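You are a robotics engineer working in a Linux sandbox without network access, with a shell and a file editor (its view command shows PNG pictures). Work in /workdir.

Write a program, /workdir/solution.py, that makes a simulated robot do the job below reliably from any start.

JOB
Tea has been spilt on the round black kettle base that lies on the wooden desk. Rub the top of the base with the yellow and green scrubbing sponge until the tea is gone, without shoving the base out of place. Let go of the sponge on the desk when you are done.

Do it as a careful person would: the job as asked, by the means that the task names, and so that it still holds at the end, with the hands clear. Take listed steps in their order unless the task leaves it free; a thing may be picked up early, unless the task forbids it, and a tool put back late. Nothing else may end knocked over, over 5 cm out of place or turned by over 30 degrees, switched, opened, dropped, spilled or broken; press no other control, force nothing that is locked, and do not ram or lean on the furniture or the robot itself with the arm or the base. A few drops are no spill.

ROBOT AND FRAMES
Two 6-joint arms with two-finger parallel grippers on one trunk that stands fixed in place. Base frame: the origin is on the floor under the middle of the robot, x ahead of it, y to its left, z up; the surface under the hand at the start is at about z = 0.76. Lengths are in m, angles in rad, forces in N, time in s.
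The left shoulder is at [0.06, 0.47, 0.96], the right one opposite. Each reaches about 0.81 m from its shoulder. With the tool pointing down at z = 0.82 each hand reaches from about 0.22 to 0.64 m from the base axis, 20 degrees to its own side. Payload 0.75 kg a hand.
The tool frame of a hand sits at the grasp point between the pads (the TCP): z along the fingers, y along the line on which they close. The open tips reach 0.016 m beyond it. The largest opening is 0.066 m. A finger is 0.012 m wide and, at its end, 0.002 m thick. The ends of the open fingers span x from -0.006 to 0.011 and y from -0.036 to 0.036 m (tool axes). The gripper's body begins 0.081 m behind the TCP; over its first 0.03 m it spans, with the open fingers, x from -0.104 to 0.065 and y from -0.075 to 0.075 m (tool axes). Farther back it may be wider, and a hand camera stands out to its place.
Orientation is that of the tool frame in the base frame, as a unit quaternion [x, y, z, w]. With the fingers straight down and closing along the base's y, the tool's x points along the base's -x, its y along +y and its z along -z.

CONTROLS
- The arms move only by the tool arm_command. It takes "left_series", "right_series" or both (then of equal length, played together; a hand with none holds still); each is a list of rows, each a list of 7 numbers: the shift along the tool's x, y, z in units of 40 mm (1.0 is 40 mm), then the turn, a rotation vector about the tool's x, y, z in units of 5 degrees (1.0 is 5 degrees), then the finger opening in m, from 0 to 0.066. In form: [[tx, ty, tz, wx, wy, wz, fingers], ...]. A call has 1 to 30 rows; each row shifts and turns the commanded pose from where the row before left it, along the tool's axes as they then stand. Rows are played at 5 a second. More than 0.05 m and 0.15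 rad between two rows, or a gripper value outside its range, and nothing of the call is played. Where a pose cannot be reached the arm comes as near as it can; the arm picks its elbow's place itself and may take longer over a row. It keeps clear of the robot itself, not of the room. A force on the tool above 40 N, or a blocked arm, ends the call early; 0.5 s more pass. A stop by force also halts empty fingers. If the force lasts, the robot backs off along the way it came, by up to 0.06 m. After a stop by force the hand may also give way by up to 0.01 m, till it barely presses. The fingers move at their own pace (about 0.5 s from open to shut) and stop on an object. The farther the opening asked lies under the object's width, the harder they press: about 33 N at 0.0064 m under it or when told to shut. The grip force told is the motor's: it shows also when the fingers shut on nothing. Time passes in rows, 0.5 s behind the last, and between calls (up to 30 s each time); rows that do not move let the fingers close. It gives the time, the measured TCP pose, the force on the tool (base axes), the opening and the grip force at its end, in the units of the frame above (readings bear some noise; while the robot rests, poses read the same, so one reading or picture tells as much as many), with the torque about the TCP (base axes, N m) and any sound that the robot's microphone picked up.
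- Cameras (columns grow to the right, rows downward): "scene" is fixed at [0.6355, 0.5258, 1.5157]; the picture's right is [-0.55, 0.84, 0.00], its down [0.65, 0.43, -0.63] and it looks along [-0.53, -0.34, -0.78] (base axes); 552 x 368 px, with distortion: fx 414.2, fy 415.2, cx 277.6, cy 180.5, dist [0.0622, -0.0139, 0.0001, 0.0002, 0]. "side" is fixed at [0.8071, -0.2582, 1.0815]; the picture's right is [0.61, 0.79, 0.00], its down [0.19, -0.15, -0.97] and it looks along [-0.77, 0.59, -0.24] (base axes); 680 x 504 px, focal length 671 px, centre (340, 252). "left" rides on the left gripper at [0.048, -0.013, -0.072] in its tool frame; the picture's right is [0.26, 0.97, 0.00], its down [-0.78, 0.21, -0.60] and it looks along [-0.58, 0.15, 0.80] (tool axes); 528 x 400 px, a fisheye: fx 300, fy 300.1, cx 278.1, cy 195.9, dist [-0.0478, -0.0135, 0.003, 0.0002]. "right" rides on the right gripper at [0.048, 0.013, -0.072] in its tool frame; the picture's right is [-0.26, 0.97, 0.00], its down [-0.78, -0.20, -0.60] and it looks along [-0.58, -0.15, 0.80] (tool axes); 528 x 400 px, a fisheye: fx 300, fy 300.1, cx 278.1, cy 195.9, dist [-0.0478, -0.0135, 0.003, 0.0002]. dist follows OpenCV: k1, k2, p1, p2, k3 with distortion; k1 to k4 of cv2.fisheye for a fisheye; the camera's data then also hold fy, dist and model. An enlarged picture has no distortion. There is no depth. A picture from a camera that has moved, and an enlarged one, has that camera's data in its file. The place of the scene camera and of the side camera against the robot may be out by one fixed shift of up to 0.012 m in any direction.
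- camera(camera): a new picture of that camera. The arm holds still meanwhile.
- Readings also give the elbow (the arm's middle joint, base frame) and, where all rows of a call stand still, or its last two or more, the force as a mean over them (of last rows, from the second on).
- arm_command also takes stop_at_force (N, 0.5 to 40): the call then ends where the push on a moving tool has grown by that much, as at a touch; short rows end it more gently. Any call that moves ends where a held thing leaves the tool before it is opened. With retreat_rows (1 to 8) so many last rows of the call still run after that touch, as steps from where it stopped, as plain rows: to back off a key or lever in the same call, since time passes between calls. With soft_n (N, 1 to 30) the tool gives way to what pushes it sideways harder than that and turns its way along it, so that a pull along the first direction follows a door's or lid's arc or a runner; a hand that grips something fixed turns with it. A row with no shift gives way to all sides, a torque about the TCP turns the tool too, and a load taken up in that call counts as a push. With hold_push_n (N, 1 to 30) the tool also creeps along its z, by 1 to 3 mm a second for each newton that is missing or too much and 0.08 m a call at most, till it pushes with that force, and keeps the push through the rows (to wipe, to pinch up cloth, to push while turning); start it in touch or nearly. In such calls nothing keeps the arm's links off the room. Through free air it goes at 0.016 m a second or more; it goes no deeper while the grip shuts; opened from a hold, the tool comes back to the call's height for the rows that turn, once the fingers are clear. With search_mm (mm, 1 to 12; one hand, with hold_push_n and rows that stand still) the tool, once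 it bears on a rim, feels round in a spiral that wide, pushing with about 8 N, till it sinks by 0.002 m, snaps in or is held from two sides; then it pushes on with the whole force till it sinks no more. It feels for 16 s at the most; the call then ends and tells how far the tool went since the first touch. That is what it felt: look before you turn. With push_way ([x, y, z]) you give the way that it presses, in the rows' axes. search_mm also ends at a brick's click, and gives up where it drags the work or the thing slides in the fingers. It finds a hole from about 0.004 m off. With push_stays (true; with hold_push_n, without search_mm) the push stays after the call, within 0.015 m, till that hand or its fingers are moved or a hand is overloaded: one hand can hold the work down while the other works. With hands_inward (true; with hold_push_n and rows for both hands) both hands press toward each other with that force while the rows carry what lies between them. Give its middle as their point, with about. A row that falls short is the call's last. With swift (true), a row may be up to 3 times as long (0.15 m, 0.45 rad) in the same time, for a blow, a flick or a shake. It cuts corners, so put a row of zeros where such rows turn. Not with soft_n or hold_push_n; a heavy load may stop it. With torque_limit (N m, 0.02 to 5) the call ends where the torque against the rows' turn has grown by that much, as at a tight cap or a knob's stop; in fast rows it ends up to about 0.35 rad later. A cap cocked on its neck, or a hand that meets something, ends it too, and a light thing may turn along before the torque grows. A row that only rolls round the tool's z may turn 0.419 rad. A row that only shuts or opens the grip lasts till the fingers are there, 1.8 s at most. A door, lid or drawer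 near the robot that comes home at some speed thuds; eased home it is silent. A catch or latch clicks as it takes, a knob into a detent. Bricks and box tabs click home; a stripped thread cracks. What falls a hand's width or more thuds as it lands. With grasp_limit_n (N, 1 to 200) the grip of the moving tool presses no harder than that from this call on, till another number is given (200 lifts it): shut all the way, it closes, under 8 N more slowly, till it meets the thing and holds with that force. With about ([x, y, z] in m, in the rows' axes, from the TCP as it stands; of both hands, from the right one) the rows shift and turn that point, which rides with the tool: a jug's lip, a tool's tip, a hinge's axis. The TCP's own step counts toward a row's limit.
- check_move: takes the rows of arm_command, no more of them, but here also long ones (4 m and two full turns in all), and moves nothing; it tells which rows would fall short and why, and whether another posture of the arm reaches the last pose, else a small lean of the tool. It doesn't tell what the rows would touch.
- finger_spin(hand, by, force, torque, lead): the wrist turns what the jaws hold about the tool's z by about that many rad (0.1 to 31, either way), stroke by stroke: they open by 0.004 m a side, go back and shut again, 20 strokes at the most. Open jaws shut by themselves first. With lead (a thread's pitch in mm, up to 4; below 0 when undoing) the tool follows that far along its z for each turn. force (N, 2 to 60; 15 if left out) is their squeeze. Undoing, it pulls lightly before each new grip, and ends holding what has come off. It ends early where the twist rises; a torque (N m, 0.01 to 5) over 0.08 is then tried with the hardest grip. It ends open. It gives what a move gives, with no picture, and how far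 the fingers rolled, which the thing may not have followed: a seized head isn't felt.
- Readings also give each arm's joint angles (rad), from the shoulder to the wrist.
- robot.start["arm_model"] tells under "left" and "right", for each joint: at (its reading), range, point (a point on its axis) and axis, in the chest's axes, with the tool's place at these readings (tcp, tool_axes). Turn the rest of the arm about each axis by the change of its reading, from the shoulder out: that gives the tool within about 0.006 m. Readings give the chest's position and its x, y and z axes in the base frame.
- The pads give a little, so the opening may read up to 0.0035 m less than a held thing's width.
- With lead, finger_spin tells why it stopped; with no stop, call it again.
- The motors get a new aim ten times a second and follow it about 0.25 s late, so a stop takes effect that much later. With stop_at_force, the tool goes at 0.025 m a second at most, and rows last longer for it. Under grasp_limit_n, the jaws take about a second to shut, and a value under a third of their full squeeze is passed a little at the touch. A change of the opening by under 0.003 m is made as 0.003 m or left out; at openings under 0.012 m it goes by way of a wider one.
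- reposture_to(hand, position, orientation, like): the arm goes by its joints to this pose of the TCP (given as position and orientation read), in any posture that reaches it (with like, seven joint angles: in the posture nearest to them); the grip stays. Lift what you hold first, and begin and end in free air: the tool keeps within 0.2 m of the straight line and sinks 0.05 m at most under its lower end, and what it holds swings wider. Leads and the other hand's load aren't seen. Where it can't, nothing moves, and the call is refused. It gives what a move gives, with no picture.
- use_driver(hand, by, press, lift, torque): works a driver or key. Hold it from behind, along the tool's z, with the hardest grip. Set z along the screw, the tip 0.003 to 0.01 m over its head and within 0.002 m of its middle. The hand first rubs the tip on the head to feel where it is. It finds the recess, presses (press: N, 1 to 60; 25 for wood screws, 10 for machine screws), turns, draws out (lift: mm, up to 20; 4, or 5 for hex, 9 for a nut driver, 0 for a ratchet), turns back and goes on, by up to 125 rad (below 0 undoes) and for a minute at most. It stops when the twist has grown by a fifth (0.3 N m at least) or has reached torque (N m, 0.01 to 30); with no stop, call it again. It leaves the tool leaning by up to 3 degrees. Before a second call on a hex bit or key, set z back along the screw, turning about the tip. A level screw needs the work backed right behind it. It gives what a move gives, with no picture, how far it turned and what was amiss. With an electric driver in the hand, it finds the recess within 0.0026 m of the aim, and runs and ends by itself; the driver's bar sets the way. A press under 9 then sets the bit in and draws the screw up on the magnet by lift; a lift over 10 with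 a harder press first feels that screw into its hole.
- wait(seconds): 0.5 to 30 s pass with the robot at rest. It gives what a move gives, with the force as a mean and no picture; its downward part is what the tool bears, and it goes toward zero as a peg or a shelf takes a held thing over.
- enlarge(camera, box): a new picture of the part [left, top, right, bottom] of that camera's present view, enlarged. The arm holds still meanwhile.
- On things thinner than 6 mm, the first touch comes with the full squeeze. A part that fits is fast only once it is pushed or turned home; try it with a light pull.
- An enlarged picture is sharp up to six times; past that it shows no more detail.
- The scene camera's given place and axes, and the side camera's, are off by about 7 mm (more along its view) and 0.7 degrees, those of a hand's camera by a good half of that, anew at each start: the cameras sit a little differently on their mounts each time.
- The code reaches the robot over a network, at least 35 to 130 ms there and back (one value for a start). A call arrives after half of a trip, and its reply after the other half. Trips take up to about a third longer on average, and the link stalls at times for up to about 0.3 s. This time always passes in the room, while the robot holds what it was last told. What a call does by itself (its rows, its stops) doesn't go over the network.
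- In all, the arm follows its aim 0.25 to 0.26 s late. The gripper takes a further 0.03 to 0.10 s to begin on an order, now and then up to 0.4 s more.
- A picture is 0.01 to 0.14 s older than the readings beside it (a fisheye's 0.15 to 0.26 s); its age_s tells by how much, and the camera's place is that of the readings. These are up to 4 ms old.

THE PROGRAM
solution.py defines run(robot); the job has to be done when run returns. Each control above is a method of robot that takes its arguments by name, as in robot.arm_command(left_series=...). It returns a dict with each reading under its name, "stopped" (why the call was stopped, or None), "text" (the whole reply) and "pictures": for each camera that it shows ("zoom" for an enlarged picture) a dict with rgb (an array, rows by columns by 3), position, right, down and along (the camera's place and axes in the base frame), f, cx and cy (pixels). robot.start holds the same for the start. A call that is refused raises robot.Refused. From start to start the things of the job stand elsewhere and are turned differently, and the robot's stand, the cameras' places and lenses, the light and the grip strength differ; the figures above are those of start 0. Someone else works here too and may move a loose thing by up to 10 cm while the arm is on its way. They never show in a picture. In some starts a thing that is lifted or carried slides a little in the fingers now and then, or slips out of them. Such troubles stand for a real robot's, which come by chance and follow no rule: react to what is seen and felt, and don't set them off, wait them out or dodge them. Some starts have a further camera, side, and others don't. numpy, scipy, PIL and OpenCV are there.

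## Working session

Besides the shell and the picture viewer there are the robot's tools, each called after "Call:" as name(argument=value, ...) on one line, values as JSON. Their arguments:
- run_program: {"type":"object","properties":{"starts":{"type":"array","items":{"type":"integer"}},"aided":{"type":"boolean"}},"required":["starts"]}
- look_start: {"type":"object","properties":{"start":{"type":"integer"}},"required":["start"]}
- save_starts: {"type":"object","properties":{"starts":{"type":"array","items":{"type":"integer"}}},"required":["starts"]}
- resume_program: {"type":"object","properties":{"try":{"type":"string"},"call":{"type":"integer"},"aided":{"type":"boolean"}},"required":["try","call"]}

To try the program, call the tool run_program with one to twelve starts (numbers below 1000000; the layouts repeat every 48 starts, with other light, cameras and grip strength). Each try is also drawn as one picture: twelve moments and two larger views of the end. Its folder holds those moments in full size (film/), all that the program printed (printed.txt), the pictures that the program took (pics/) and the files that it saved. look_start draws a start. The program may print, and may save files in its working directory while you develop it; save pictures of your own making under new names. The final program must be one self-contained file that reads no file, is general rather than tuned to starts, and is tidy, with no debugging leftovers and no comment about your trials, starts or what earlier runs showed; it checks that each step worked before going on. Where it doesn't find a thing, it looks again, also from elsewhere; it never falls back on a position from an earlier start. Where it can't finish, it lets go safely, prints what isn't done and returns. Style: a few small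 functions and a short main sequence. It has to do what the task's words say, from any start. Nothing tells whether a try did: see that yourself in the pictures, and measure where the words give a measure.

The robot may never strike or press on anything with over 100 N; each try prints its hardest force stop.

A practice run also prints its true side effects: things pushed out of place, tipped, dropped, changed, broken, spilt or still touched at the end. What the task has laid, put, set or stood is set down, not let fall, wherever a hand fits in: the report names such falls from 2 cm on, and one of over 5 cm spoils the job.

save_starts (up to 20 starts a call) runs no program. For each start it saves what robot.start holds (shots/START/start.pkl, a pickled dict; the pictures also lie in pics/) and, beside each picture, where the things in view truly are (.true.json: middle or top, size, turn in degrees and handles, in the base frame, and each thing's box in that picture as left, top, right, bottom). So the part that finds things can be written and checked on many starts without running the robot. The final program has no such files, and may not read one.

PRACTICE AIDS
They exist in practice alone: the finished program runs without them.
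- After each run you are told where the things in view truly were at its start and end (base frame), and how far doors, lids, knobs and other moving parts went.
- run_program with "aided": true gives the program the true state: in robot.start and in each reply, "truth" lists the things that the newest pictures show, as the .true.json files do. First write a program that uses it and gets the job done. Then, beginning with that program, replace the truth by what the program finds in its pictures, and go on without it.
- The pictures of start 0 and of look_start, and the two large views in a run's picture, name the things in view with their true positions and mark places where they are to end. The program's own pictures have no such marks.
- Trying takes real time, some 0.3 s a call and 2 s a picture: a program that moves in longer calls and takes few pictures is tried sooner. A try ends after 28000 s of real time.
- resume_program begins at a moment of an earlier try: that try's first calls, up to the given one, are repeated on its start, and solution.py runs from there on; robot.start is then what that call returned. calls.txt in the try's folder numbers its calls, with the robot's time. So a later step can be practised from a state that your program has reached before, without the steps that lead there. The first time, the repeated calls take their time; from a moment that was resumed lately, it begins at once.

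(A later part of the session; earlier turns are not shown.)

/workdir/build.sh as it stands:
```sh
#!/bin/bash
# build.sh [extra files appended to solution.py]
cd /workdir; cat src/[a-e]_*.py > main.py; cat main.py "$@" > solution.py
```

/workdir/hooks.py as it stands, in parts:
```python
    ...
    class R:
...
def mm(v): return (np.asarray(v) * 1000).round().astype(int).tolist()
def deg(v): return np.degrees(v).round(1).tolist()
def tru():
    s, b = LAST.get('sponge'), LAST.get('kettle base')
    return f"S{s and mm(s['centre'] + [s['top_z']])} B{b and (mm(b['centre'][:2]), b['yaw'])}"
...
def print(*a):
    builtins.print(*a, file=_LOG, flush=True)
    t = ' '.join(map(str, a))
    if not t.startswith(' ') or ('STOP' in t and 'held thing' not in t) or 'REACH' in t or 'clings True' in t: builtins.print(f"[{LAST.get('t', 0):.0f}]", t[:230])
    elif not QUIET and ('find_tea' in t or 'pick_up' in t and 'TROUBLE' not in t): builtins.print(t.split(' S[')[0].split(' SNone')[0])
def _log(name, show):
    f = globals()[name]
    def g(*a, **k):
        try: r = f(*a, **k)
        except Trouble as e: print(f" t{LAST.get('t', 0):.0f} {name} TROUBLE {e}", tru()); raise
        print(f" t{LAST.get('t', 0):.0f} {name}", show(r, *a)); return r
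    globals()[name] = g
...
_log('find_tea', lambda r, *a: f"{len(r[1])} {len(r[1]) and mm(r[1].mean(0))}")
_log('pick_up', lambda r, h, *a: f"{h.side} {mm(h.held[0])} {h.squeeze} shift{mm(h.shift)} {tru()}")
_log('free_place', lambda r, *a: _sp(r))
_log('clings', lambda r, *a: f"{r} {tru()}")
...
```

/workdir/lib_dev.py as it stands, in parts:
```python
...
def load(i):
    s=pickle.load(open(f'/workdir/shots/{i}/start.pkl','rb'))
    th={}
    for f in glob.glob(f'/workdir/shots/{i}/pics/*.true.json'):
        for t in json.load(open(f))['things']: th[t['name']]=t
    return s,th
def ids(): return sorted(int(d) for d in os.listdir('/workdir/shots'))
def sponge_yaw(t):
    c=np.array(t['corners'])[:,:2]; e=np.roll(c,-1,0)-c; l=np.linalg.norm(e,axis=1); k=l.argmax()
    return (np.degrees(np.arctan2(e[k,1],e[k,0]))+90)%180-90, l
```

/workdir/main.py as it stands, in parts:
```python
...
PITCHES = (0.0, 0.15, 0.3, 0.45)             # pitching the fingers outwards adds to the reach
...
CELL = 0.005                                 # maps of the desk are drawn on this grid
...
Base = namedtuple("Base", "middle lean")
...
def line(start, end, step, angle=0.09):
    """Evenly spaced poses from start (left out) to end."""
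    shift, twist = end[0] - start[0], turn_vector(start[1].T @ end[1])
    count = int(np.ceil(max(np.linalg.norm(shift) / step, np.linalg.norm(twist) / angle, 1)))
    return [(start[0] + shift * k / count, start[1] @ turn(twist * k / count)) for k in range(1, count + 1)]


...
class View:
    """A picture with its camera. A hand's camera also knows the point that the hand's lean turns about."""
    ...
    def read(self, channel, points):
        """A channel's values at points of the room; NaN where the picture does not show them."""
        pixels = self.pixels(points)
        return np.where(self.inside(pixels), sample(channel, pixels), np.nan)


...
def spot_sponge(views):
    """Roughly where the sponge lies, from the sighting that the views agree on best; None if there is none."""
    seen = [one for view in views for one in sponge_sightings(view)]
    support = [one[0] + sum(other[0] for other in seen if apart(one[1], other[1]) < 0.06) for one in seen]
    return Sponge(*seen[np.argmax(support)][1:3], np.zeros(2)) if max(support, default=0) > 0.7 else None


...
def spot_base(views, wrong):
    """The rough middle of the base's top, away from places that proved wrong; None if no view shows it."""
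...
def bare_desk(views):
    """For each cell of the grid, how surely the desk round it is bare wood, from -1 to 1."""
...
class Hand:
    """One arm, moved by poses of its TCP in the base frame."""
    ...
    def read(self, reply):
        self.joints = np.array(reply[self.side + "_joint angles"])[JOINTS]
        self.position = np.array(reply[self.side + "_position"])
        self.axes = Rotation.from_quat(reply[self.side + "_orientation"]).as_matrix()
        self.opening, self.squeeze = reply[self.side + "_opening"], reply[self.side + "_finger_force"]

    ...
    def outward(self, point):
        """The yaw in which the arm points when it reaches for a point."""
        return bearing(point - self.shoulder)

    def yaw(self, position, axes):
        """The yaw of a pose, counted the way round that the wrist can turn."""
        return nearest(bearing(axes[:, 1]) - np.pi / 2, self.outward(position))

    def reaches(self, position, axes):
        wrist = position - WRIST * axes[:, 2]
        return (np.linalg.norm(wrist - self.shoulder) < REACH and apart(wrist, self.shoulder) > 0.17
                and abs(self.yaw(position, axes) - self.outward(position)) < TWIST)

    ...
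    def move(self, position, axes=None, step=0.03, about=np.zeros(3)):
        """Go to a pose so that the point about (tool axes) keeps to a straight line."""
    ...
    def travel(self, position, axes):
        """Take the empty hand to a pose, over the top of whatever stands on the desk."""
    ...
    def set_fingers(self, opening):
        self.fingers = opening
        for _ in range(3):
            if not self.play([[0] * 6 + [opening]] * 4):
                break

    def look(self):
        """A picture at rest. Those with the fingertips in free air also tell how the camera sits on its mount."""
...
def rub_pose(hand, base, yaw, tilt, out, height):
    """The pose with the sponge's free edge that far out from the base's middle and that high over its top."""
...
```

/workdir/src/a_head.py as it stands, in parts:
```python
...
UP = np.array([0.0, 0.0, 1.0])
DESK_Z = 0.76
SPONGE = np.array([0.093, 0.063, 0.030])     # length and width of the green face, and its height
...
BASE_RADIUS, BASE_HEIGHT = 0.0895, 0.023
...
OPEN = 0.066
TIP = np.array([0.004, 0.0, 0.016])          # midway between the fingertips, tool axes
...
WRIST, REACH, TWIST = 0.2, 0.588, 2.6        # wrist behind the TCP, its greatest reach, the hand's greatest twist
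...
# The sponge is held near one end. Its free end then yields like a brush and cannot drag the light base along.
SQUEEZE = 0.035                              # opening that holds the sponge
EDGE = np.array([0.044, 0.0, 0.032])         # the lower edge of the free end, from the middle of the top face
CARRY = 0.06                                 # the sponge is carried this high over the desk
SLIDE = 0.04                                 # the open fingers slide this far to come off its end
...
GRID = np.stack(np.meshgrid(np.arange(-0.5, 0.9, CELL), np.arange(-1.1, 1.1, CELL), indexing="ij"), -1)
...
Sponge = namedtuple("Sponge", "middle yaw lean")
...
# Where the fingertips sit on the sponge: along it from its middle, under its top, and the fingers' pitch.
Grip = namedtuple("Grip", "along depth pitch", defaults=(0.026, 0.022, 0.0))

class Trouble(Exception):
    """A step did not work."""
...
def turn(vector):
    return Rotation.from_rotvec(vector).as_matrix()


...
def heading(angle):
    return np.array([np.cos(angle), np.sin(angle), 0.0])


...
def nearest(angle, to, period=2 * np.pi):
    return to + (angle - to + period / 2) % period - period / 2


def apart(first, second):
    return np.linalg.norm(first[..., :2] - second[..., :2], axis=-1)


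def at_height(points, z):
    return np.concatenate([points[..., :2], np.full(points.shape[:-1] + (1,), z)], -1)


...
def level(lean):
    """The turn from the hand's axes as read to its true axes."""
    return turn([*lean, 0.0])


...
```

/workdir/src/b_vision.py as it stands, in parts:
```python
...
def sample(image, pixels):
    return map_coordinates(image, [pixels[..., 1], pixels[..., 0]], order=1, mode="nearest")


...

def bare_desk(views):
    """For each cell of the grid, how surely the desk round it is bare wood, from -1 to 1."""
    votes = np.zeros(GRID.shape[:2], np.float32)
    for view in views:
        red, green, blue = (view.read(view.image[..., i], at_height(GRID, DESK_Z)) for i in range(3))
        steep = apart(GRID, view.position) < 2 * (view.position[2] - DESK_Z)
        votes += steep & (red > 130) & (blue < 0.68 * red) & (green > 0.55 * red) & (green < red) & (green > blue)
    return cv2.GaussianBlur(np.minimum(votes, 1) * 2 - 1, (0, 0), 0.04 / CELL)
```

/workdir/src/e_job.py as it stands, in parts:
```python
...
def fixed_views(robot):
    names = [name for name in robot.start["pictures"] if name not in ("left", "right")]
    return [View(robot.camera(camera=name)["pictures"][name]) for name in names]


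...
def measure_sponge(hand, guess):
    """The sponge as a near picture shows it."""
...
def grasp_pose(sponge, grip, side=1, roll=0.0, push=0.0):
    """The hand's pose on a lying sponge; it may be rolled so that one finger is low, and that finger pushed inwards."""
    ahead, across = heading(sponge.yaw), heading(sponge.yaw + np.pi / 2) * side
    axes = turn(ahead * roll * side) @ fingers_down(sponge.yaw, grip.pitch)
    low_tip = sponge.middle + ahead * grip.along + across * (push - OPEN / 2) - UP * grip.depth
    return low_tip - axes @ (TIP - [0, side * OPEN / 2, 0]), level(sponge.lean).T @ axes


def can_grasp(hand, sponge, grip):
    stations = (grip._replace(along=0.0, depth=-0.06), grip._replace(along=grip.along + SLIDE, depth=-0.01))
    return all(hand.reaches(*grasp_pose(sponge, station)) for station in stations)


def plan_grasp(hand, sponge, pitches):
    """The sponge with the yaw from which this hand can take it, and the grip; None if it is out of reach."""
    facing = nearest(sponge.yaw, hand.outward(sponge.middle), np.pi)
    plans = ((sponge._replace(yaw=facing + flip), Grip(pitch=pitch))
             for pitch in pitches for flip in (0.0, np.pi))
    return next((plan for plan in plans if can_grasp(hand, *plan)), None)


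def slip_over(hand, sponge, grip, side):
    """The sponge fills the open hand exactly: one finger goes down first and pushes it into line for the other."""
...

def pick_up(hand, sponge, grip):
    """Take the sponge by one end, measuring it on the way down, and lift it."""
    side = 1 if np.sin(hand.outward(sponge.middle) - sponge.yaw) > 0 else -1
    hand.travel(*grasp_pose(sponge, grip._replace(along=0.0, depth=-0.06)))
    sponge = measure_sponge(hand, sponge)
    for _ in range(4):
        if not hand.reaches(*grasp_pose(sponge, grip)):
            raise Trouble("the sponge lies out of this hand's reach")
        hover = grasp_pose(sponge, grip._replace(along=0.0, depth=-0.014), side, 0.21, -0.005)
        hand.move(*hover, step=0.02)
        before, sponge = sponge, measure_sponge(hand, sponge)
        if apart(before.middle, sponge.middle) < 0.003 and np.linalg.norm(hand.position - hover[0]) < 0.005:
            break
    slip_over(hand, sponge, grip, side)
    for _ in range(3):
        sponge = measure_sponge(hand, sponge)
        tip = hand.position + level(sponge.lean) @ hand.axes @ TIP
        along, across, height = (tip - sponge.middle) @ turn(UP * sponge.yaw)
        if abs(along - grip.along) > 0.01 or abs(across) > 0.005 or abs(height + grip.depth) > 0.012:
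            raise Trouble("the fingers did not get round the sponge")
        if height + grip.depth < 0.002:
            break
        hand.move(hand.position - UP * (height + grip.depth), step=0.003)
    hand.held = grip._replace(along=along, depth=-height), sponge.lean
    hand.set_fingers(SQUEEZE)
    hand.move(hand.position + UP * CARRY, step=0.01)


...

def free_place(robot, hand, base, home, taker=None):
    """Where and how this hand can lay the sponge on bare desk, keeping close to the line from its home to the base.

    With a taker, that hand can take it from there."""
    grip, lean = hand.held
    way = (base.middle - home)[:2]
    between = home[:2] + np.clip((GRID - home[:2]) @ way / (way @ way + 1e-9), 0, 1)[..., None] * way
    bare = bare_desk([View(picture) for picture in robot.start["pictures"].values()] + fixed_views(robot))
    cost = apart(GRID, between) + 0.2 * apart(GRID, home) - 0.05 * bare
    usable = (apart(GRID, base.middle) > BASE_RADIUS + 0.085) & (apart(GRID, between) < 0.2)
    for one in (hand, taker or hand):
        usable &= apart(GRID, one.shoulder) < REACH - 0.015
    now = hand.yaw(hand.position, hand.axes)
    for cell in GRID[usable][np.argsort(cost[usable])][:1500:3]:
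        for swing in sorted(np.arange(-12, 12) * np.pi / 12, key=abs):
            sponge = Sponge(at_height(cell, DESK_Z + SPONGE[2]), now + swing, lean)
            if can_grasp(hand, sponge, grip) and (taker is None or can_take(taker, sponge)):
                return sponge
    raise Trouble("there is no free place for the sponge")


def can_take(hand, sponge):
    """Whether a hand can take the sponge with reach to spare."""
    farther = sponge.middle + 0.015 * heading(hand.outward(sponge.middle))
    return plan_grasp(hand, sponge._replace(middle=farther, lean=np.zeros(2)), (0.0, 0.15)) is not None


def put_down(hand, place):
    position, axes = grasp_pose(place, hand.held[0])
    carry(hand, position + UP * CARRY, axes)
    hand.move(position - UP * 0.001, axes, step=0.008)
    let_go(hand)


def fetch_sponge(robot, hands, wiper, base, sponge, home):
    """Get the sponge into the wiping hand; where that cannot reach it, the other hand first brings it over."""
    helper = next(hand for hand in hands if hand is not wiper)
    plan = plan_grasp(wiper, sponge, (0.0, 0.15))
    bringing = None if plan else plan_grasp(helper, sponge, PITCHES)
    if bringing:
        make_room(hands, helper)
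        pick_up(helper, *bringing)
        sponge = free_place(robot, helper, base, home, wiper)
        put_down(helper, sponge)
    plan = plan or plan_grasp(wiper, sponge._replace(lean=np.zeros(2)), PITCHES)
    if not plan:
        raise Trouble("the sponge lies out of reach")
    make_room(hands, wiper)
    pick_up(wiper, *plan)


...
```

Call:
run_program(starts=[5,11,22], aided=true)

```text
start 5: the program ran to its end; ended at 518 s after 426 calls; force stops 0; side effects: none; picture: runs/026_start5/film.png
truly, at the start (base frame, m): sponge middle [0.284, -0.046, 0.776]; soldering iron middle [0.541, 0.463, 0.869], turned -6.0 degrees; soldering station power switch middle [0.56, -0.154, 0.819], turned to -12.0 degrees (shut -12.0, open 12.0); soldering station heat dial middle [0.556, -0.116, 0.788], turned to 0.0 degrees (shut 0.0, open 180.0); gooseneck holder middle [0.443, 0.389, 0.801], turned -90.0 degrees; kettle base middle [0.39, 0.12, 0.771], turned -90.0 degrees; solder reel middle [0.512, -0.21, 0.796], turned -90.0 degrees; cordless drill trigger middle [0.69, 0.357, 0.935], slid to -0.0 (shut 0.0, open 0.008); iron cord middle [0.554, 0.127, 0.795]; parts bag middle [0.585, 0.29, 0.77], turned -75.0 degrees; drill chuck middle [0.69, 0.427, 0.982], turned to -0.0 degrees (shut 0.0, open 360.0); usb stick middle [0.484, 0.449, 0.764], turned 110.0 degrees; soldering station middle [0.623, -0.11, 0.805], turned -90.0 degrees; small measuring cup middle [0.575, 0.415, 0.785], turned -90.0 degrees; cordless drill middle [0.69, 0.334, 0.885], turned 180.0 degrees; driver board middle [0.505, -0.31, 0.764], turned -82.0 degrees
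truly, at the end (base frame, m): sponge middle [0.29, -0.037, 0.776]; kettle base middle [0.394, 0.12, 0.771], turned -87.0 degrees; iron cord middle [0.554, 0.127, 0.795]; gooseneck holder middle [0.443, 0.389, 0.801], turned -90.0 degrees; soldering iron middle [0.541, 0.463, 0.869], turned -6.0 degrees; soldering station heat dial middle [0.556, -0.116, 0.788], turned to 0.0 degrees (shut 0.0, open 180.0); needle-nose pliers middle [0.406, 0.498, 0.765], turned -140.0 degrees; soldering station power switch middle [0.56, -0.154, 0.819], turned to -12.0 degrees (shut -12.0, open 12.0); solder reel middle [0.512, -0.21, 0.796], turned -90.0 degrees; screwdriver middle [0.617, 0.506, 1.055], turned -90.0 degrees; usb stick middle [0.484, 0.449, 0.764], turned 110.0 degrees; paint marker middle [0.616, 0.546, 1.021], turned -90.0 degrees; needle-nose pliers middle [0.608, 0.585, 1.026], turned -88.0 degrees; soldering station middle [0.623, -0.11, 0.805], turned -90.0 degrees; screwdriver middle [0.664, 0.513, 1.036], turned -90.0 degrees; iron stand middle [0.553, 0.518, 0.826], turned -90.0 degrees
truly, parts that move: soldering station power switch turns from -12 (shut) to 12 (open) degrees: -12 at the start, -12 to -12 on the way, -12 at the end; soldering station heat dial turns from 0 (shut) to 180 (open) degrees: 0 at the start, 0 to 0 on the way, 0 at the end; cordless drill trigger slides from 0 (shut) to 8 (open) mm: -0 at the start, -0 to -0 on the way, -0 at the end; drill chuck turns from 0 (shut) to 360 (open) degrees: -0 at the start, -0 to -0 on the way, -0 at the end; test cradle clamp turns from 0 (shut) to 105 (open) degrees: 105 at the start, 105 to 105 on the way, 105 at the end
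[56] R p0 e0.9 | [32, 0, -27] roll1.5 yaw6.3 mv24 | [21, 0, -23] roll-0.5 yaw-2.4 mv30 | [19, 0, -24] roll-0.3 yaw-2.7 mv26
[74] T the sponge does not lie as it did
[79]  t79 clings True S[289, 30, 776, 792] B([394, 120], -87.0)
[126] R p0 e1.1 | [22, 0, -29] roll-0.6 yaw0.1 mv0
[159] R p0.2 e-3.5 | [26, 0, -29] roll-2.7 yaw-1.6 mv1
[191] R p0 e1.4 | [26, 2, -26] roll2.6 yaw-3.3 mv1
[242] R p0.2 e0.0 | [33, 0, -25] roll-1.4 yaw6.5 mv25 | [32, 0, -25] roll-1.5 yaw6.8 mv25 | [33, 0, -24] roll-1.5 yaw6.8 mv24
[272] R p0 e5.0 | [26, 2, -24] roll6.3 yaw-2.5 mv1
[304] R p0.2 e4.2 | [24, 2, -26] roll4.7 yaw-0.5 mv1
[331] R p0 e3.8 | [25, 1, -28] roll1.7 yaw-0.3 mv1
[363] R p0.2 e-1.4 | [25, 0, -30] roll-0.7 yaw-0.7 mv0
[395] R p0 e3.5 | [29, 2, -26] roll5.1 yaw-2.7 mv3
[433] R p0.2 e-0.7 | [28, 0, -24] roll-0.3 yaw5.6 mv14 | [25, 0, -20] roll0.5 yaw-3.4 mv1
[484] R p0 e0.3 | [32, 1, -23] roll-0.6 yaw8.0 mv26 | [14, 1, -16] roll0.2 yaw-2.8 mv14 | [18, 1, -22] roll1.2 yaw-2.9 mv4
[516] R p0.2 e-3.7 | [20, 1, -28] roll-3.6 yaw-2.3 mv1

start 11: the program ran to its end; ended at 476 s after 397 calls; force stops 0; side effects: none; picture: runs/026_start11/film.png
truly, at the start (base frame, m): sponge middle [0.373, -0.135, 0.776]; kettle base middle [0.39, 0.07, 0.771], turned -90.0 degrees; iron cord middle [0.554, 0.077, 0.795]; soldering station power switch middle [0.56, -0.204, 0.819], turned to -12.0 degrees (shut -12.0, open 12.0); solder reel middle [0.512, -0.26, 0.796], turned -90.0 degrees; parts bag middle [0.585, 0.24, 0.77], turned -75.0 degrees; soldering station heat dial middle [0.556, -0.166, 0.788], turned to 0.0 degrees (shut 0.0, open 180.0); gooseneck holder middle [0.443, 0.339, 0.801], turned -90.0 degrees; soldering iron middle [0.541, 0.413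, 0.869], turned -6.0 degrees; driver board middle [0.505, -0.36, 0.764], turned -82.0 degrees; soldering station middle [0.623, -0.16, 0.805], turned -90.0 degrees; cordless drill trigger middle [0.69, 0.307, 0.935], slid to -0.0 (shut 0.0, open 0.008); cordless drill middle [0.69, 0.284, 0.885], turned 180.0 degrees; usb stick middle [0.484, 0.399, 0.764], turned 110.0 degrees; small measuring cup middle [0.575, 0.365, 0.785], turned -90.0 degrees; plywood tag middle [0.595, -0.37, 0.762], turned -96.0 degrees
truly, at the end (base frame, m): sponge middle [0.384, -0.15, 0.776]; soldering station heat dial middle [0.556, -0.166, 0.788], turned to 0.0 degrees (shut 0.0, open 180.0); soldering station power switch middle [0.56, -0.204, 0.819], turned to -12.0 degrees (shut -12.0, open 12.0); kettle base middle [0.39, 0.07, 0.771], turned -90.0 degrees; solder reel middle [0.512, -0.26, 0.796], turned -90.0 degrees; soldering station middle [0.623, -0.16, 0.805], turned -90.0 degrees; iron cord middle [0.554, 0.077, 0.795]; driver board middle [0.505, -0.36, 0.764], turned -82.0 degrees; needle-nose pliers middle [0.406, 0.448, 0.765], turned -140.0 degrees; soldering iron middle [0.541, 0.413, 0.869], turned -6.0 degrees; gooseneck holder middle [0.443, 0.339, 0.801], turned -90.0 degrees; plywood tag middle [0.595, -0.37, 0.762], turned -96.0 degrees; screwdriver middle [0.617, 0.456, 1.055], turned -90.0 degrees; needle-nose pliers middle [0.608, 0.535, 1.026], turned -88.0 degrees; paint marker middle [0.616, 0.496, 1.021], turned -90.0 degrees; usb stick middle [0.484, 0.399, 0.764], turned 110.0 degrees
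truly, parts that move: soldering station power switch turns from -12 (shut) to 12 (open) degrees: -12 at the start, -12 to -12 on the way, -12 at the end; soldering station heat dial turns from 0 (shut) to 180 (open) degrees: 0 at the start, 0 to 0 on the way, 0 at the end; cordless drill trigger slides from 0 (shut) to 8 (open) mm: -0 at the start, -0 to -0 on the way, -0 at the end; small monitor power switch turns from -12 (shut) to 12 (open) degrees: -12 at the start, -12 to -12 on the way, -12 at the end
[41] R p0 e3.6 | [30, 2, -23] roll3.8 yaw-4.5 mv29 | [11, 1, -21] roll-0.8 yaw2.6 mv2
[71] R p0.2 e-3.5 | [26, 2, -21] roll-1.2 yaw-0.7 mv0
[119] R p0 e0.6 | [29, 0, -23] roll-0.5 yaw6.7 mv27 | [13, -1, -17] roll1.0 yaw-2.2 mv25 | [11, 0, -23] roll-0.9 yaw1.7 mv5
[150] R p0.2 e5.1 | [29, 1, -22] roll5.2 yaw-2.8 mv7
[186] R p0 e0.9 | [30, 2, -19] roll1.1 yaw-4.7 mv24 | [13, 3, -22] roll0.1 yaw1.8 mv0
[227] R p0.2 e0.8 | [30, 1, -20] roll0.9 yaw7.7 mv26 | [21, 1, -19] roll0.3 yaw-2.6 mv1
[258] R p0 e4.3 | [29, 1, -23] roll3.5 yaw6.1 mv8
[289] R p0.2 e-5.0 | [32, -2, -27] roll-5.6 yaw7.0 mv1
[314] R p0 e1.7 | [29, 0, -23] roll2.4 yaw-1.7 mv0
[344] R p0.2 e0.1 | [27, 0, -23] roll0.2 yaw-2.8 mv0
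[384] R p0 e0.7 | [33, 3, -22] roll1.8 yaw-6.2 mv23 | [18, 3, -17] roll-0.3 yaw4.3 mv5
[418] R p0.2 e-2.6 | [33, -1, -20] roll-3.0 yaw8.4 mv7
[444] R p0 e3.8 | [28, 1, -23] roll4.3 yaw-2.8 mv0
[474] R p0.2 e5.1 | [28, 2, -20] roll6.1 yaw0.7 mv0

start 22: the program crashed; ended at 492 s after 386 calls; force stops 1, the hardest at 40 N; side effects: none; picture: runs/026_start22/film.png
truly, at the start (base frame, m): sponge middle [0.387, -0.119, 0.776]; kettle base middle [0.54, 0.17, 0.771], turned -90.0 degrees
truly, at the end (base frame, m): sponge middle [0.495, -0.027, 0.776]; solder reel middle [0.662, -0.16, 0.796], turned -90.0 degrees; driver board middle [0.655, -0.26, 0.764], turned -82.0 degrees; soldering station heat dial middle [0.706, -0.066, 0.788], turned to 0.0 degrees (shut 0.0, open 180.0); soldering station power switch middle [0.71, -0.104, 0.819], turned to -12.0 degrees (shut -12.0, open 12.0); kettle base middle [0.54, 0.17, 0.771], turned -90.0 degrees; soldering station middle [0.773, -0.06, 0.805], turned -90.0 degrees; lithium cell middle [0.648, -0.381, 0.769], turned -85.0 degrees; plywood tag middle [0.745, -0.27, 0.762], turned -96.0 degrees; iron cord middle [0.704, 0.177, 0.795]; flux brush middle [0.615, -0.46, 0.769], turned -90.0 degrees; lithium cell middle [0.71, -0.391, 0.769], turned -85.0 degrees; gooseneck holder middle [0.593, 0.439, 0.801], turned -90.0 degrees; needle-nose pliers middle [0.556, 0.548, 0.765], turned -140.0 degrees
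truly, parts that move: soldering station power switch turns from -12 (shut) to 12 (open) degrees: -12 at the start, -12 to -12 on the way, -12 at the end; soldering station heat dial turns from 0 (shut) to 180 (open) degrees: 0 at the start, 0 to 0 on the way, 0 at the end
[31] R p0 e-0.1 | [30, 3, -23] roll1.8 yaw-4.2 mv0
[61] R p0.2 e2.3 | [31, 1, -18] roll2.8 yaw4.7 mv3
[89] R p0 e-5.1 | [32, -1, -24] roll-5.2 yaw4.1 mv1
[118] R p0.2 e1.0 | [28, 2, -22] roll2.0 yaw-2.9 mv-1
[148] R p0 e-5.0 | [30, -1, -22] roll-6.6 yaw3.4 mv4
[177] R p0.2 e-1.2 | [25, 1, -24] roll-0.7 yaw-0.4 mv0
[221] R p0 e-1.7 | [31, 1, -21] roll-1.6 yaw4.9 mv26 | [21, 1, -19] roll0.5 yaw-1.6 mv31 | [10, 1, -23] roll-0.5 yaw1.6 mv2
[253] R p0.2 e-4.0 | [26, 1, -23] roll-3.8 yaw1.7 mv5
[279] R p0 e1.7 | [28, 0, -19] roll1.1 yaw4.9 mv1
[309] R p0.2 e-4.9 | [26, 1, -21] roll-3.8 yaw1.6 mv1
[335] R p0 e1.7 | [31, 0, -19] roll1.6 yaw6.1 mv4
[365]    STOP stopped in row 5 (right hand): the force on the tool passed its limit at 40 N (the readings are from after the
[365] T the right arm stopped: stopped in row 5 (right hand): the force on the tool passed its limit at 40 N (the readings are from after the stop); the commanded pose is now the measured one
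[370]  t370 clings True S[416, -104, 776, 792] B([540, 170], -90.0)
[380]  t380 clings True S[437, -80, 794, 828] B([540, 170], -90.0)
[390]  t390 clings True S[439, -81, 776, 792] B([540, 170], -90.0)
[401]  t401 clings True S[458, -59, 782, 803] B([540, 170], -90.0)
[407] While clearing the right hand: the sponge clings to the fingers.
[412]  t412 clings True S[462, -54, 781, 802] B([540, 170], -90.0)
[422]  t422 clings True S[480, -42, 783, 806] B([540, 170], -90.0)
[432]  t432 clings True S[483, -40, 778, 797] B([540, 170], -90.0)
[442]  t442 clings True S[483, -41, 776, 792] B([540, 170], -90.0)
[448] While clearing the right hand: the sponge clings to the fingers.
[453]  t453 clings True S[483, -41, 776, 792] B([540, 170], -90.0)
[463]  t463 clings True S[483, -41, 776, 792] B([540, 170], -90.0)
[473]  t473 clings True S[495, -27, 776, 792] B([540, 170], -90.0)
[483]  t483 clings True S[495, -27, 776, 792] B([540, 170], -90.0)
[490] While clearing the right hand: the sponge clings to the fingers.
Traceback (most recent call last):
  File "solution.py", line 876, in run
    pick_up(hand, plan[0], plan[1]._replace(depth=0.021, along=0.026, pitch=[0, 0.2][k % 2]))
                  ~~~~^^^
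TypeError: 'NoneType' object is not subscriptable
```

```bash
cd /workdir && python3 - <<'E'
s=open('src/a_head.py').read()
s=s.replace("SQUEEZE = 0.035 ","SQUEEZE = 0.046 ").replace("CARRY = 0.06  ","CARRY = 0.05  ").replace("defaults=(0.026, 0.022, 0.0)","defaults=(0.026, 0.021, 0.0)")
open('src/a_head.py','w').write(s)
s=open('src/e_job.py').read()
old=s[s.index("def pick_up("):s.index("def free_place(")]
new='''def seat(hand, sponge):
    """Where the fingertips are from the middle of the sponge's top, in its axes, and how far it is turned from them."""
    axes = level(sponge.lean) @ hand.axes
    tip = (hand.position + axes @ TIP - sponge.middle) @ turn(UP * sponge.yaw)
    return tip, nearest(sponge.yaw - hand.yaw(hand.position, axes), 0.0)


def line_up(hand, sponge, depth):
    """Turn the open fingers till they lie square to the sponge, which else wedges in them, and lower them to a depth."""
    for _ in range(3):
        tip, twist = seat(hand, sponge)
        if abs(twist) < 0.04 and tip[2] + depth < 0.003:
            break
        axes = turn(UP * 0.8 * twist) @ hand.axes
        hand.move(hand.position + (hand.axes - axes) @ TIP - UP * max(tip[2] + depth - 0.001, 0), axes, step=0.003)
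        sponge = measure_sponge(hand, sponge)
    return sponge


def pick_up(hand, sponge, grip):
    """Take the sponge by one end, measuring it on the way down, and lift it."""
    side = 1 if np.sin(hand.outward(sponge.middle) - sponge.yaw) > 0 else -1
    hand.travel(*grasp_pose(sponge, grip._replace(along=0.0, depth=-0.06)))
    sponge = measure_sponge(hand, sponge)
    for _ in range(4):
        if not hand.reaches(*grasp_pose(sponge, grip)):
            raise Trouble("the sponge lies out of this hand's reach")
        hover = grasp_pose(sponge, grip._replace(along=0.0, depth=-0.014), side, 0.21, -0.005)
        hand.move(*hover, step=0.02)
        before, sponge = sponge, measure_sponge(hand, sponge)
        if apart(before.middle, sponge.middle) < 0.003 and np.linalg.norm(hand.position - hover[0]) < 0.005:
            break
    slip_over(hand, sponge, grip, side)
    sponge = measure_sponge(hand, sponge)
    if np.any(np.abs(seat(hand, sponge)[0] - [grip.along, 0, -grip.depth]) > [0.012, 0.006, 0.012]):
        raise Trouble("the fingers did not get round the sponge")
    sponge = line_up(hand, sponge, grip.depth)
    along, _, height = seat(hand, sponge)[0]
    hand.held = grip._replace(along=along, depth=-height), sponge.lean
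    hand.set_fingers(SQUEEZE)
    hand.move(hand.position + UP * CARRY, step=0.01)


def carry(hand, position, axes):
    """Move the held sponge, turning it about its middle."""
    grip, _ = hand.held
    hand.move(position, axes, step=0.02, about=TIP + turn([0, grip.pitch, 0]) @ [grip.along, 0, 0])


def sponge_at_fingers(hand):
    """The sponge as it lies at the fingers; None if no sponge lies flat there."""
    try:
        return measure_sponge(hand, Sponge(hand.position, hand.yaw(hand.position, hand.axes), np.zeros(2)))
    except Trouble:
        return None


def clings(hand):
    """Whether the sponge still shows between the raised fingertips, and not as lying on the desk below them."""
    view = hand.look()
    gap = np.stack(np.meshgrid(np.linspace(-0.006, 0.01, 10), np.linspace(-0.031, 0.031, 40)), -1)
    if np.mean(view.read(view.greenness, hand.position + at_height(gap, TIP[2]) @ hand.axes.T) > 0.09) < 0.01:
        return False
    sponge = sponge_at_fingers(hand)
    return sponge is None or seat(hand, sponge)[0][2] < 0.005


def let_go(hand):
    """Open and slide up off the sponge's end; where it comes along, take it back and seat it anew."""
    for attempt in range(5):
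        hand.set_fingers(OPEN)
        hand.held = None
        sponge = sponge_at_fingers(hand)
        if sponge is not None:
            line_up(hand, sponge, 0.0)
        position, axes = hand.position, hand.axes
        hand.move(position + heading(hand.yaw(position, axes)) * SLIDE + UP * 0.035, axes, step=0.006)
        if not clings(hand):
            return
        hand.move(position, axes, step=0.006)
        hand.set_fingers(SQUEEZE)
    raise Trouble("the sponge clings to the fingers")


'''
s=s.replace(old,new)
old=s[s.index("def free_place("):s.index("def fetch_sponge(")]
new='''def free_place(robot, hand, base, home, taker=None):
    """Where and how this hand can lay the sponge on bare desk, keeping close to the line from its home to the base.

    The taker, or else this hand, can take it from there again."""
    grip, lean = hand.held
    way = (base.middle - home)[:2]
    between = home[:2] + np.clip((GRID - home[:2]) @ way / (way @ way + 1e-9), 0, 1)[..., None] * way
    bare = bare_desk([View(picture) for picture in robot.start["pictures"].values()] + fixed_views(robot))
    stretch = np.maximum(apart(GRID, hand.shoulder), apart(GRID, (taker or hand).shoulder)) - REACH
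    cost = apart(GRID, between) + 0.2 * apart(GRID, home) - 0.1 * bare + 2 * np.maximum(stretch + 0.06, 0)
    usable = (apart(GRID, base.middle) > BASE_RADIUS + 0.085) & ((apart(GRID, between) < 0.02) | (bare > 0.3))
    now = hand.yaw(hand.position, hand.axes)
    for cell in GRID[usable][np.argsort(cost[usable])][:1500:3]:
        for swing in sorted(np.arange(-12, 12) * np.pi / 12, key=abs):
            sponge = Sponge(at_height(cell, DESK_Z + SPONGE[2]), now + swing, lean)
            clear = apart(sponge.middle + SLIDE * heading(sponge.yaw), base.middle) > BASE_RADIUS + 0.075
            if clear and can_grasp(hand, sponge, grip) and can_take(taker or hand, sponge):
                return sponge
    raise Trouble("there is no free place for the sponge")


def can_take(hand, sponge):
    """Whether a hand can take the sponge with reach to spare."""
    farther = sponge.middle + 0.015 * heading(hand.outward(sponge.middle))
    return plan_grasp(hand, sponge._replace(middle=farther, lean=np.zeros(2)), (0.0, 0.15)) is not None


def put_down(hand, place):
    position, axes = grasp_pose(place, hand.held[0])
    carry(hand, position + UP * CARRY, axes)
    hand.move(position + UP * 0.002, axes, step=0.008)
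    let_go(hand)


'''
s=s.replace(old,new); open('src/e_job.py','w').write(s)
h=open('hooks.py').read()
h=h.replace("_log('free_place'","_log('seat', lambda r, *a: f\"{mm(r[0])} {deg(r[1])}\")\n_log('free_place'")
h=h.replace("f\"{h.side} {mm(h.held[0])} {h.squeeze} shift{mm(h.shift)} {tru()}\"","f\"{h.side} {mm(h.held[0])} {h.squeeze} {tru()} shift{mm(h.shift)}\"")
open('hooks.py','w').write(h)
E
./build.sh hooks.py; cat t_free.py; cat lib_dev.py
```

```text
from main import *
from lib_dev import *
import sys
def desk_room(views, sponge, base):
    votes = np.zeros(GRID.shape[:2])
    floor = at_height(GRID, DESK_Z)
    around = (np.abs(apart(GRID, base) - 0.14) < 0.02) | (np.abs(apart(GRID, sponge) - 0.09) < 0.01)
    for view in views:
        red, green, blue = (view.read(view.image[..., i], floor) + 1 for i in range(3))
        steep = apart(GRID, view.position) < (2.5 if view.position[2] > 0 else 1.2) * (view.position[2] - DESK_Z)
        tint = 1 - blue / red
        warm = (red - blue > 50) & (red > green) & steep
        if np.sum(warm & around) < 100: continue
        usual = np.median(tint[warm & around])
        votes += warm & (tint > 0.75 * usual) & (green > 0.5 * red) & (green > blue)
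        votes -= steep & (red > 110) & (red < 235) & (tint < 0.65 * usual) & (red > green)
    return votes
ims=[]
for i in [0,1,2,4,6,8,9,12,16,22,24,27,30,33,37,39,41,43,46,47,5002,5004,1000,1001]:
    s,t=load(i); V=[View(p) for k,p in s['pictures'].items() if k!='side']
    m,_=spot_sponge(V); b=spot_base(V); v=desk_room(V,m,b)
    im=np.dstack([np.clip(128+v*50,0,255)]*3).astype(np.uint8); im[v==0]=(90,40,40)
    px=lambda p:(int((p[1]+1.1)/CELL),int((p[0]+0.5)/CELL))
    cv2.circle(im,px(m),9,(0,255,0)); cv2.circle(im,px(b),18,(0,0,255))
    if i!=46: e=t['kettle base']['centre'][0]-0.2; cv2.line(im,px((e,-1)),px((e,1)),(0,255,255))
    im=im[120:240,130:330] if i!=46 else im[90:210,240:440]
    im=cv2.resize(im,None,fx=1.6,fy=1.6); cv2.putText(im,str(i),(3,14),0,0.5,(255,255,0)); ims.append(im)
cv2.imwrite('my/a.png',np.vstack([np.hstack(ims[i:i+6]) for i in range(0,24,6)]))
import pickle, json, glob, os, numpy as np
def load(i):
    s=pickle.load(open(f'/workdir/shots/{i}/start.pkl','rb'))
    th={}
    for f in glob.glob(f'/workdir/shots/{i}/pics/*.true.json'):
        for t in json.load(open(f))['things']: th[t['name']]=t
    return s,th
def ids(): return sorted(int(d) for d in os.listdir('/workdir/shots'))
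def sponge_yaw(t):
    c=np.array(t['corners'])[:,:2]; e=np.roll(c,-1,0)-c; l=np.linalg.norm(e,axis=1); k=l.argmax()
    return (np.degrees(np.arctan2(e[k,1],e[k,0]))+90)%180-90, l
```

```bash
cd /workdir && cat > t_free.py <<'E'
from main import *
from lib_dev import *
import sys, time
class Fake:
    def __init__(s, st): s.start = st
    def camera(s, camera): return s.start
ims=[]; show=[0,1,2,4,6,8,9,12,16,22,24,27,30,33,37,39,41,43,46,47,5002,5004,1000,1001]
for i in ids():
    s,t=load(i); r=Fake(s); L,R=Hand(r,'left'),Hand(r,'right'); V=[View(p) for p in s['pictures'].values()]
    sp=spot_sponge(V); b=Base(spot_base(V,[]),np.zeros(2))
    if 'sponge' in t: sp=sp._replace(middle=at_height(np.array(t['sponge']['centre']),0.79), yaw=np.radians(sponge_yaw(t['sponge'])[0]))
    if 'kettle base' in t: b=b._replace(middle=at_height(np.array(t['kettle base']['centre']),0.783))
    plan=plan_grasp(L,sp,(0,0.15)); out=f"{i} B{(b.middle[:2]*1000).round()} S{(sp.middle[:2]*1000).round()}"; places=[]; t0=time.time()
    try:
        if not plan:
            p=plan_grasp(R,sp,PITCHES); R.held=p[1],np.zeros(2); R.position,R.axes=grasp_pose(*p)
            q=free_place(r,R,b,sp.middle,L); places.append(q); plan=plan_grasp(L,q,PITCHES)
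            out+=f" R p{p[1].pitch} ->{(q.middle[:2]*1000).round()} {np.degrees(q.yaw):.0f}"
        out+=f" L p{plan[1].pitch} {np.degrees(plan[0].yaw):.0f}"
        L.held=plan[1],np.zeros(2); L.position,L.axes=rub_pose(L,b,0.2,0.27,0,0.02)
        q=free_place(r,L,b,sp.middle); places.append(q); out+=f" ->{(q.middle[:2]*1000).round()} {np.degrees(q.yaw):.0f}"
    except Exception as e: out+=' '+repr(e)
    if i in show or 'rror' in out or 'Trouble' in out: print(out, f"{time.time()-t0:.1f}")
    if i in show:
        im=np.dstack([np.clip(128+bare_desk(V)*100,0,255)]*3).astype(np.uint8); k=3
        im=cv2.resize(im,None,fx=k,fy=k)
        px=lambda p:(int((p[1]+1.1)/CELL*k),int((p[0]+0.5)/CELL*k))
        for one,c in zip([sp]+places[::-1],[(0,160,0),(255,0,0),(0,140,255)]):
            cs=[px(one.middle+turn(UP*one.yaw)@[a*.048,bb*.033,0]) for a,bb in((1,1),(1,-1),(-1,-1),(-1,1))]; cv2.polylines(im,[np.array(cs)],True,c)
        cv2.circle(im,px(b.middle),18*k,(0,0,255))
        if i!=46: e=b.middle[0]-0.2; cv2.line(im,px((e,-1)),px((e,1)),(0,255,255))
        y0,x0=(int(px(b.middle)[1]-150),int(px(b.middle)[0]-220)) if i!=46 else (px(b.middle)[1]-150,px(b.middle)[0]-150)
        im=im[y0:y0+230,x0:x0+320].copy(); cv2.putText(im,str(i),(3,14),0,0.5,(255,255,0)); ims.append(cv2.resize(im,(320,230)))
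cv2.imwrite('my/a.png',np.vstack([np.hstack(ims[i:i+6]) for i in range(0,24,6)]))
E
python3 t_free.py
```

```text
0 B[390. 520.] S[297.  82.] L p0 -136 ->[320. 190.] 11 0.4
1 B[390. 170.] S[381. -45.] R p0.0 ->[340.  -0.] -13 L p0.0 167 ->[320.  10.] -4 0.8
2 B[390. 170.] S[ 288. -133.] R p0.0 ->[330.  -0.] 2 L p0.0 2 ->[320.  10.] -4 0.8
4 B[440. 170.] S[414. -27.] R p0.0 ->[370.  -0.] 173 L p0.0 173 ->[340.  25.] -19 0.8
6 B[390. 170.] S[383. -66.] R p0.0 ->[325.  -0.] 6 L p0.0 6 ->[320.  10.] -4 0.8
8 B[440. 170.] S[ 285. -200.] R p0.0 ->[345.  -0.] -16 L p0.0 164 ->[340.  25.] -19 0.8
9 B[440. 170.] S[ 431. -130.] R p0.0 ->[360.  -0.] -162 L p0.0 18 ->[340.  25.] -19 0.8
12 B[490. 120.] S[ 352. -158.] R p0.0 ->[360.  -0.] 154 L p0.0 154 ->[345.  20.] -109 0.8
16 B[440.  70.] S[ 334. -165.] R p0.0 ->[280. -10.] -43 L p0.15 -43 ->[280. -10.] -49 0.8
22 B[540. 170.] S[ 387. -119.] R p0.0 ->[375.  -0.] -89 L p0.0 91 ->[400.  65.] -94 0.8
24 B[440. 170.] S[426. -98.] R p0.0 ->[365.  -0.] 162 L p0.0 162 ->[340.  25.] -19 0.8
26 B[390.  70.] S[333. -85.] Trouble('there is no free place for the sponge') 2.2
27 B[440. 120.] S[453. -53.] R p0.3 ->[310.  -0.] -36 L p0.15 -36 ->[305.   5.] -34 0.8
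30 B[540. 170.] S[ 395. -134.] R p0.0 ->[375.  -0.] 165 L p0.0 165 ->[400.  65.] -94 0.9
33 B[440. 170.] S[ 454. -169.] R p0.0 ->[360.  -0.] 154 L p0.0 154 ->[340.  25.] -19 0.9
37 B[440.  70.] S[ 385. -185.] R p0.0 ->[280. -10.] 106 L p0.15 -74 ->[280. -10.] -49 0.9
39 B[490. 120.] S[ 378. -147.] R p0.0 ->[360.  -0.] -162 L p0.0 18 ->[345.  20.] -109 1.0
41 B[490. 220.] S[ 445. -165.] R p0.0 ->[370.  -0.] -23 L p0.0 157 ->[400.  65.] -4 0.9
43 B[540. 170.] S[ 402. -128.] R p0.0 ->[375.  -0.] 161 L p0.0 161 ->[400.  65.] -94 0.9
46 B[ 55. 860.] S[430. 795.] L p0 -29 ->[345. 810.] 11 0.4
47 B[490. 220.] S[ 416. -126.] R p0.0 ->[375.  -0.] -22 L p0.0 158 ->[400.  65.] -4 0.9
1000 B[390. 120.] S[347. -55.] R p0.0 ->[275. -15.] -25 L p0.0 -25 ->[275. -15.] -19 0.9
1001 B[490. 220.] S[ 445. -165.] R p0.0 ->[375.  -0.] -23 L p0.0 157 ->[400.  65.] -4 0.9
5002 B[440. 170.] S[ 311. -174.] R p0.0 ->[350.  -0.] 161 L p0.0 161 ->[340.  25.] -19 0.9
5004 B[490. 120.] S[ 352. -158.] R p0.0 ->[360.  -0.] 154 L p0.0 154 ->[345.  20.] -109 0.9
```

View /workdir/my/a.png

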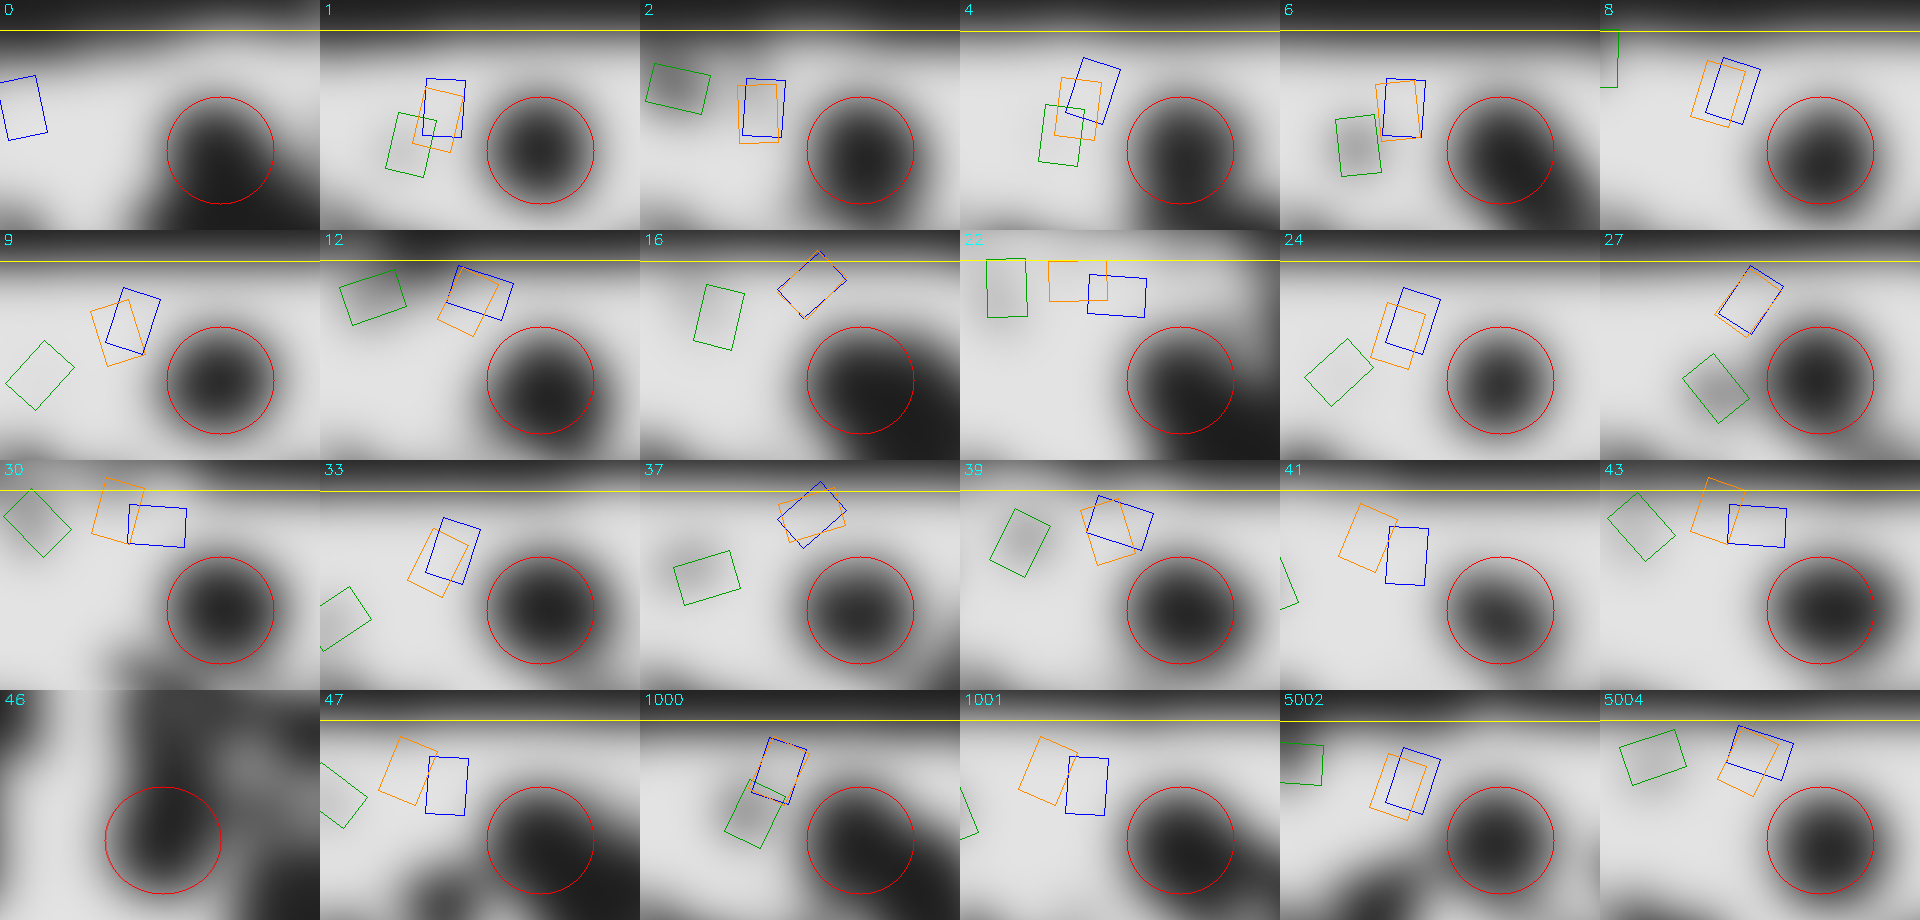

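```bash
cd /workdir && python3 - <<'E'
s=open('src/b_vision.py').read()
old=s[s.index("def bare_desk("):]
new='''def bare_desk(views, known):
    """For each cell of the grid, how surely it is bare wood all round, like the known cells: from -1 to 1."""
    bare = np.zeros(GRID.shape[:2], bool)
    for view in views:
        red, green, blue = (view.read(view.image[..., i], at_height(GRID, DESK_Z)) + 1 for i in range(3))
        steep = apart(GRID, view.position) < 2 * (view.position[2] - DESK_Z)
        warm, tint = steep & (red > 130) & (green > 0.55 * red) & (green < red) & (green > blue), 1 - blue / red
        if np.sum(warm & known) > 100:
            bare |= warm & (tint > 0.8 * max(np.median(tint[warm & known]), 0.4))
    return cv2.GaussianBlur(bare * 2.0 - 1, (0, 0), 0.03 / CELL)


'''
s=s.replace(old,new); open('src/b_vision.py','w').write(s)
s=open('src/e_job.py').read()
old=s[s.index("def free_place("):s.index("def can_take(")]
new='''def free_place(robot, hand, base, home, taker=None):
    """Where and how this hand can lay the sponge on bare desk, keeping close to the line from its home to the base.

    The taker, or else this hand, can take it from there again."""
    grip, lean = hand.held
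    way = (base.middle - home)[:2]
    aside = apart(GRID, home[:2] + np.clip((GRID - home[:2]) @ way / (way @ way + 1e-9), 0, 1)[..., None] * way)
    bare = bare_desk([View(picture) for picture in robot.start["pictures"].values()] + fixed_views(robot), aside < 0.05)
    gap = apart(GRID, base.middle) - BASE_RADIUS
    free = (gap > 0.055) & ((aside < 0.03) | (bare > 0.4))
    stretch = np.maximum(apart(GRID, hand.shoulder), apart(GRID, (taker or hand).shoulder)) - REACH
    cost = aside + 0.2 * apart(GRID, home) - 0.1 * bare + 1.5 * np.maximum(stretch + 0.06, 0) + np.maximum(0.085 - gap, 0)
    now = hand.yaw(hand.position, hand.axes)
    for cell in GRID[free][np.argsort(cost[free])][:3000:3]:
        for swing in sorted(np.arange(-12, 12) * np.pi / 12, key=abs):
            sponge = Sponge(at_height(cell, DESK_Z + SPONGE[2]), now + swing, lean)
            spine = cell + np.outer([-0.015, 0.015, 0.015 + SLIDE], heading(sponge.yaw)[:2])
            if (sample(free, (spine - GRID[0, 0])[:, ::-1] / CELL).all() and can_grasp(hand, sponge, grip)
                    and can_take(taker or hand, sponge)):
                return sponge
    raise Trouble("there is no free place for the sponge")


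'''
s=s.replace(old,new); open('src/e_job.py','w').write(s)
s=open('t_free.py').read()
s=s.replace("bare_desk(V)","bare_desk(V,apart(GRID,(sp.middle+b.middle)/2)<0.08)").replace("if i in show or 'rror'","if 'rror'").replace("show=[0,1,2,4,6,8,9,12,16,22,24,27,30,33,37,39,41,43,46,47,5002,5004,1000,1001]","show=[0,1,2,4,11,8,26,12,16,22,24,27,30,33,37,39,41,43,46,47,5002,5004,1000,1001]")
open('t_free.py','w').write(s)
E
./build.sh hooks.py; python3 t_free.py
```

```text
26 B[390.  70.] S[333. -85.] Trouble('there is no free place for the sponge') 2.4
43 B[540. 170.] S[ 402. -128.] Trouble('there is no free place for the sponge') 2.7
```

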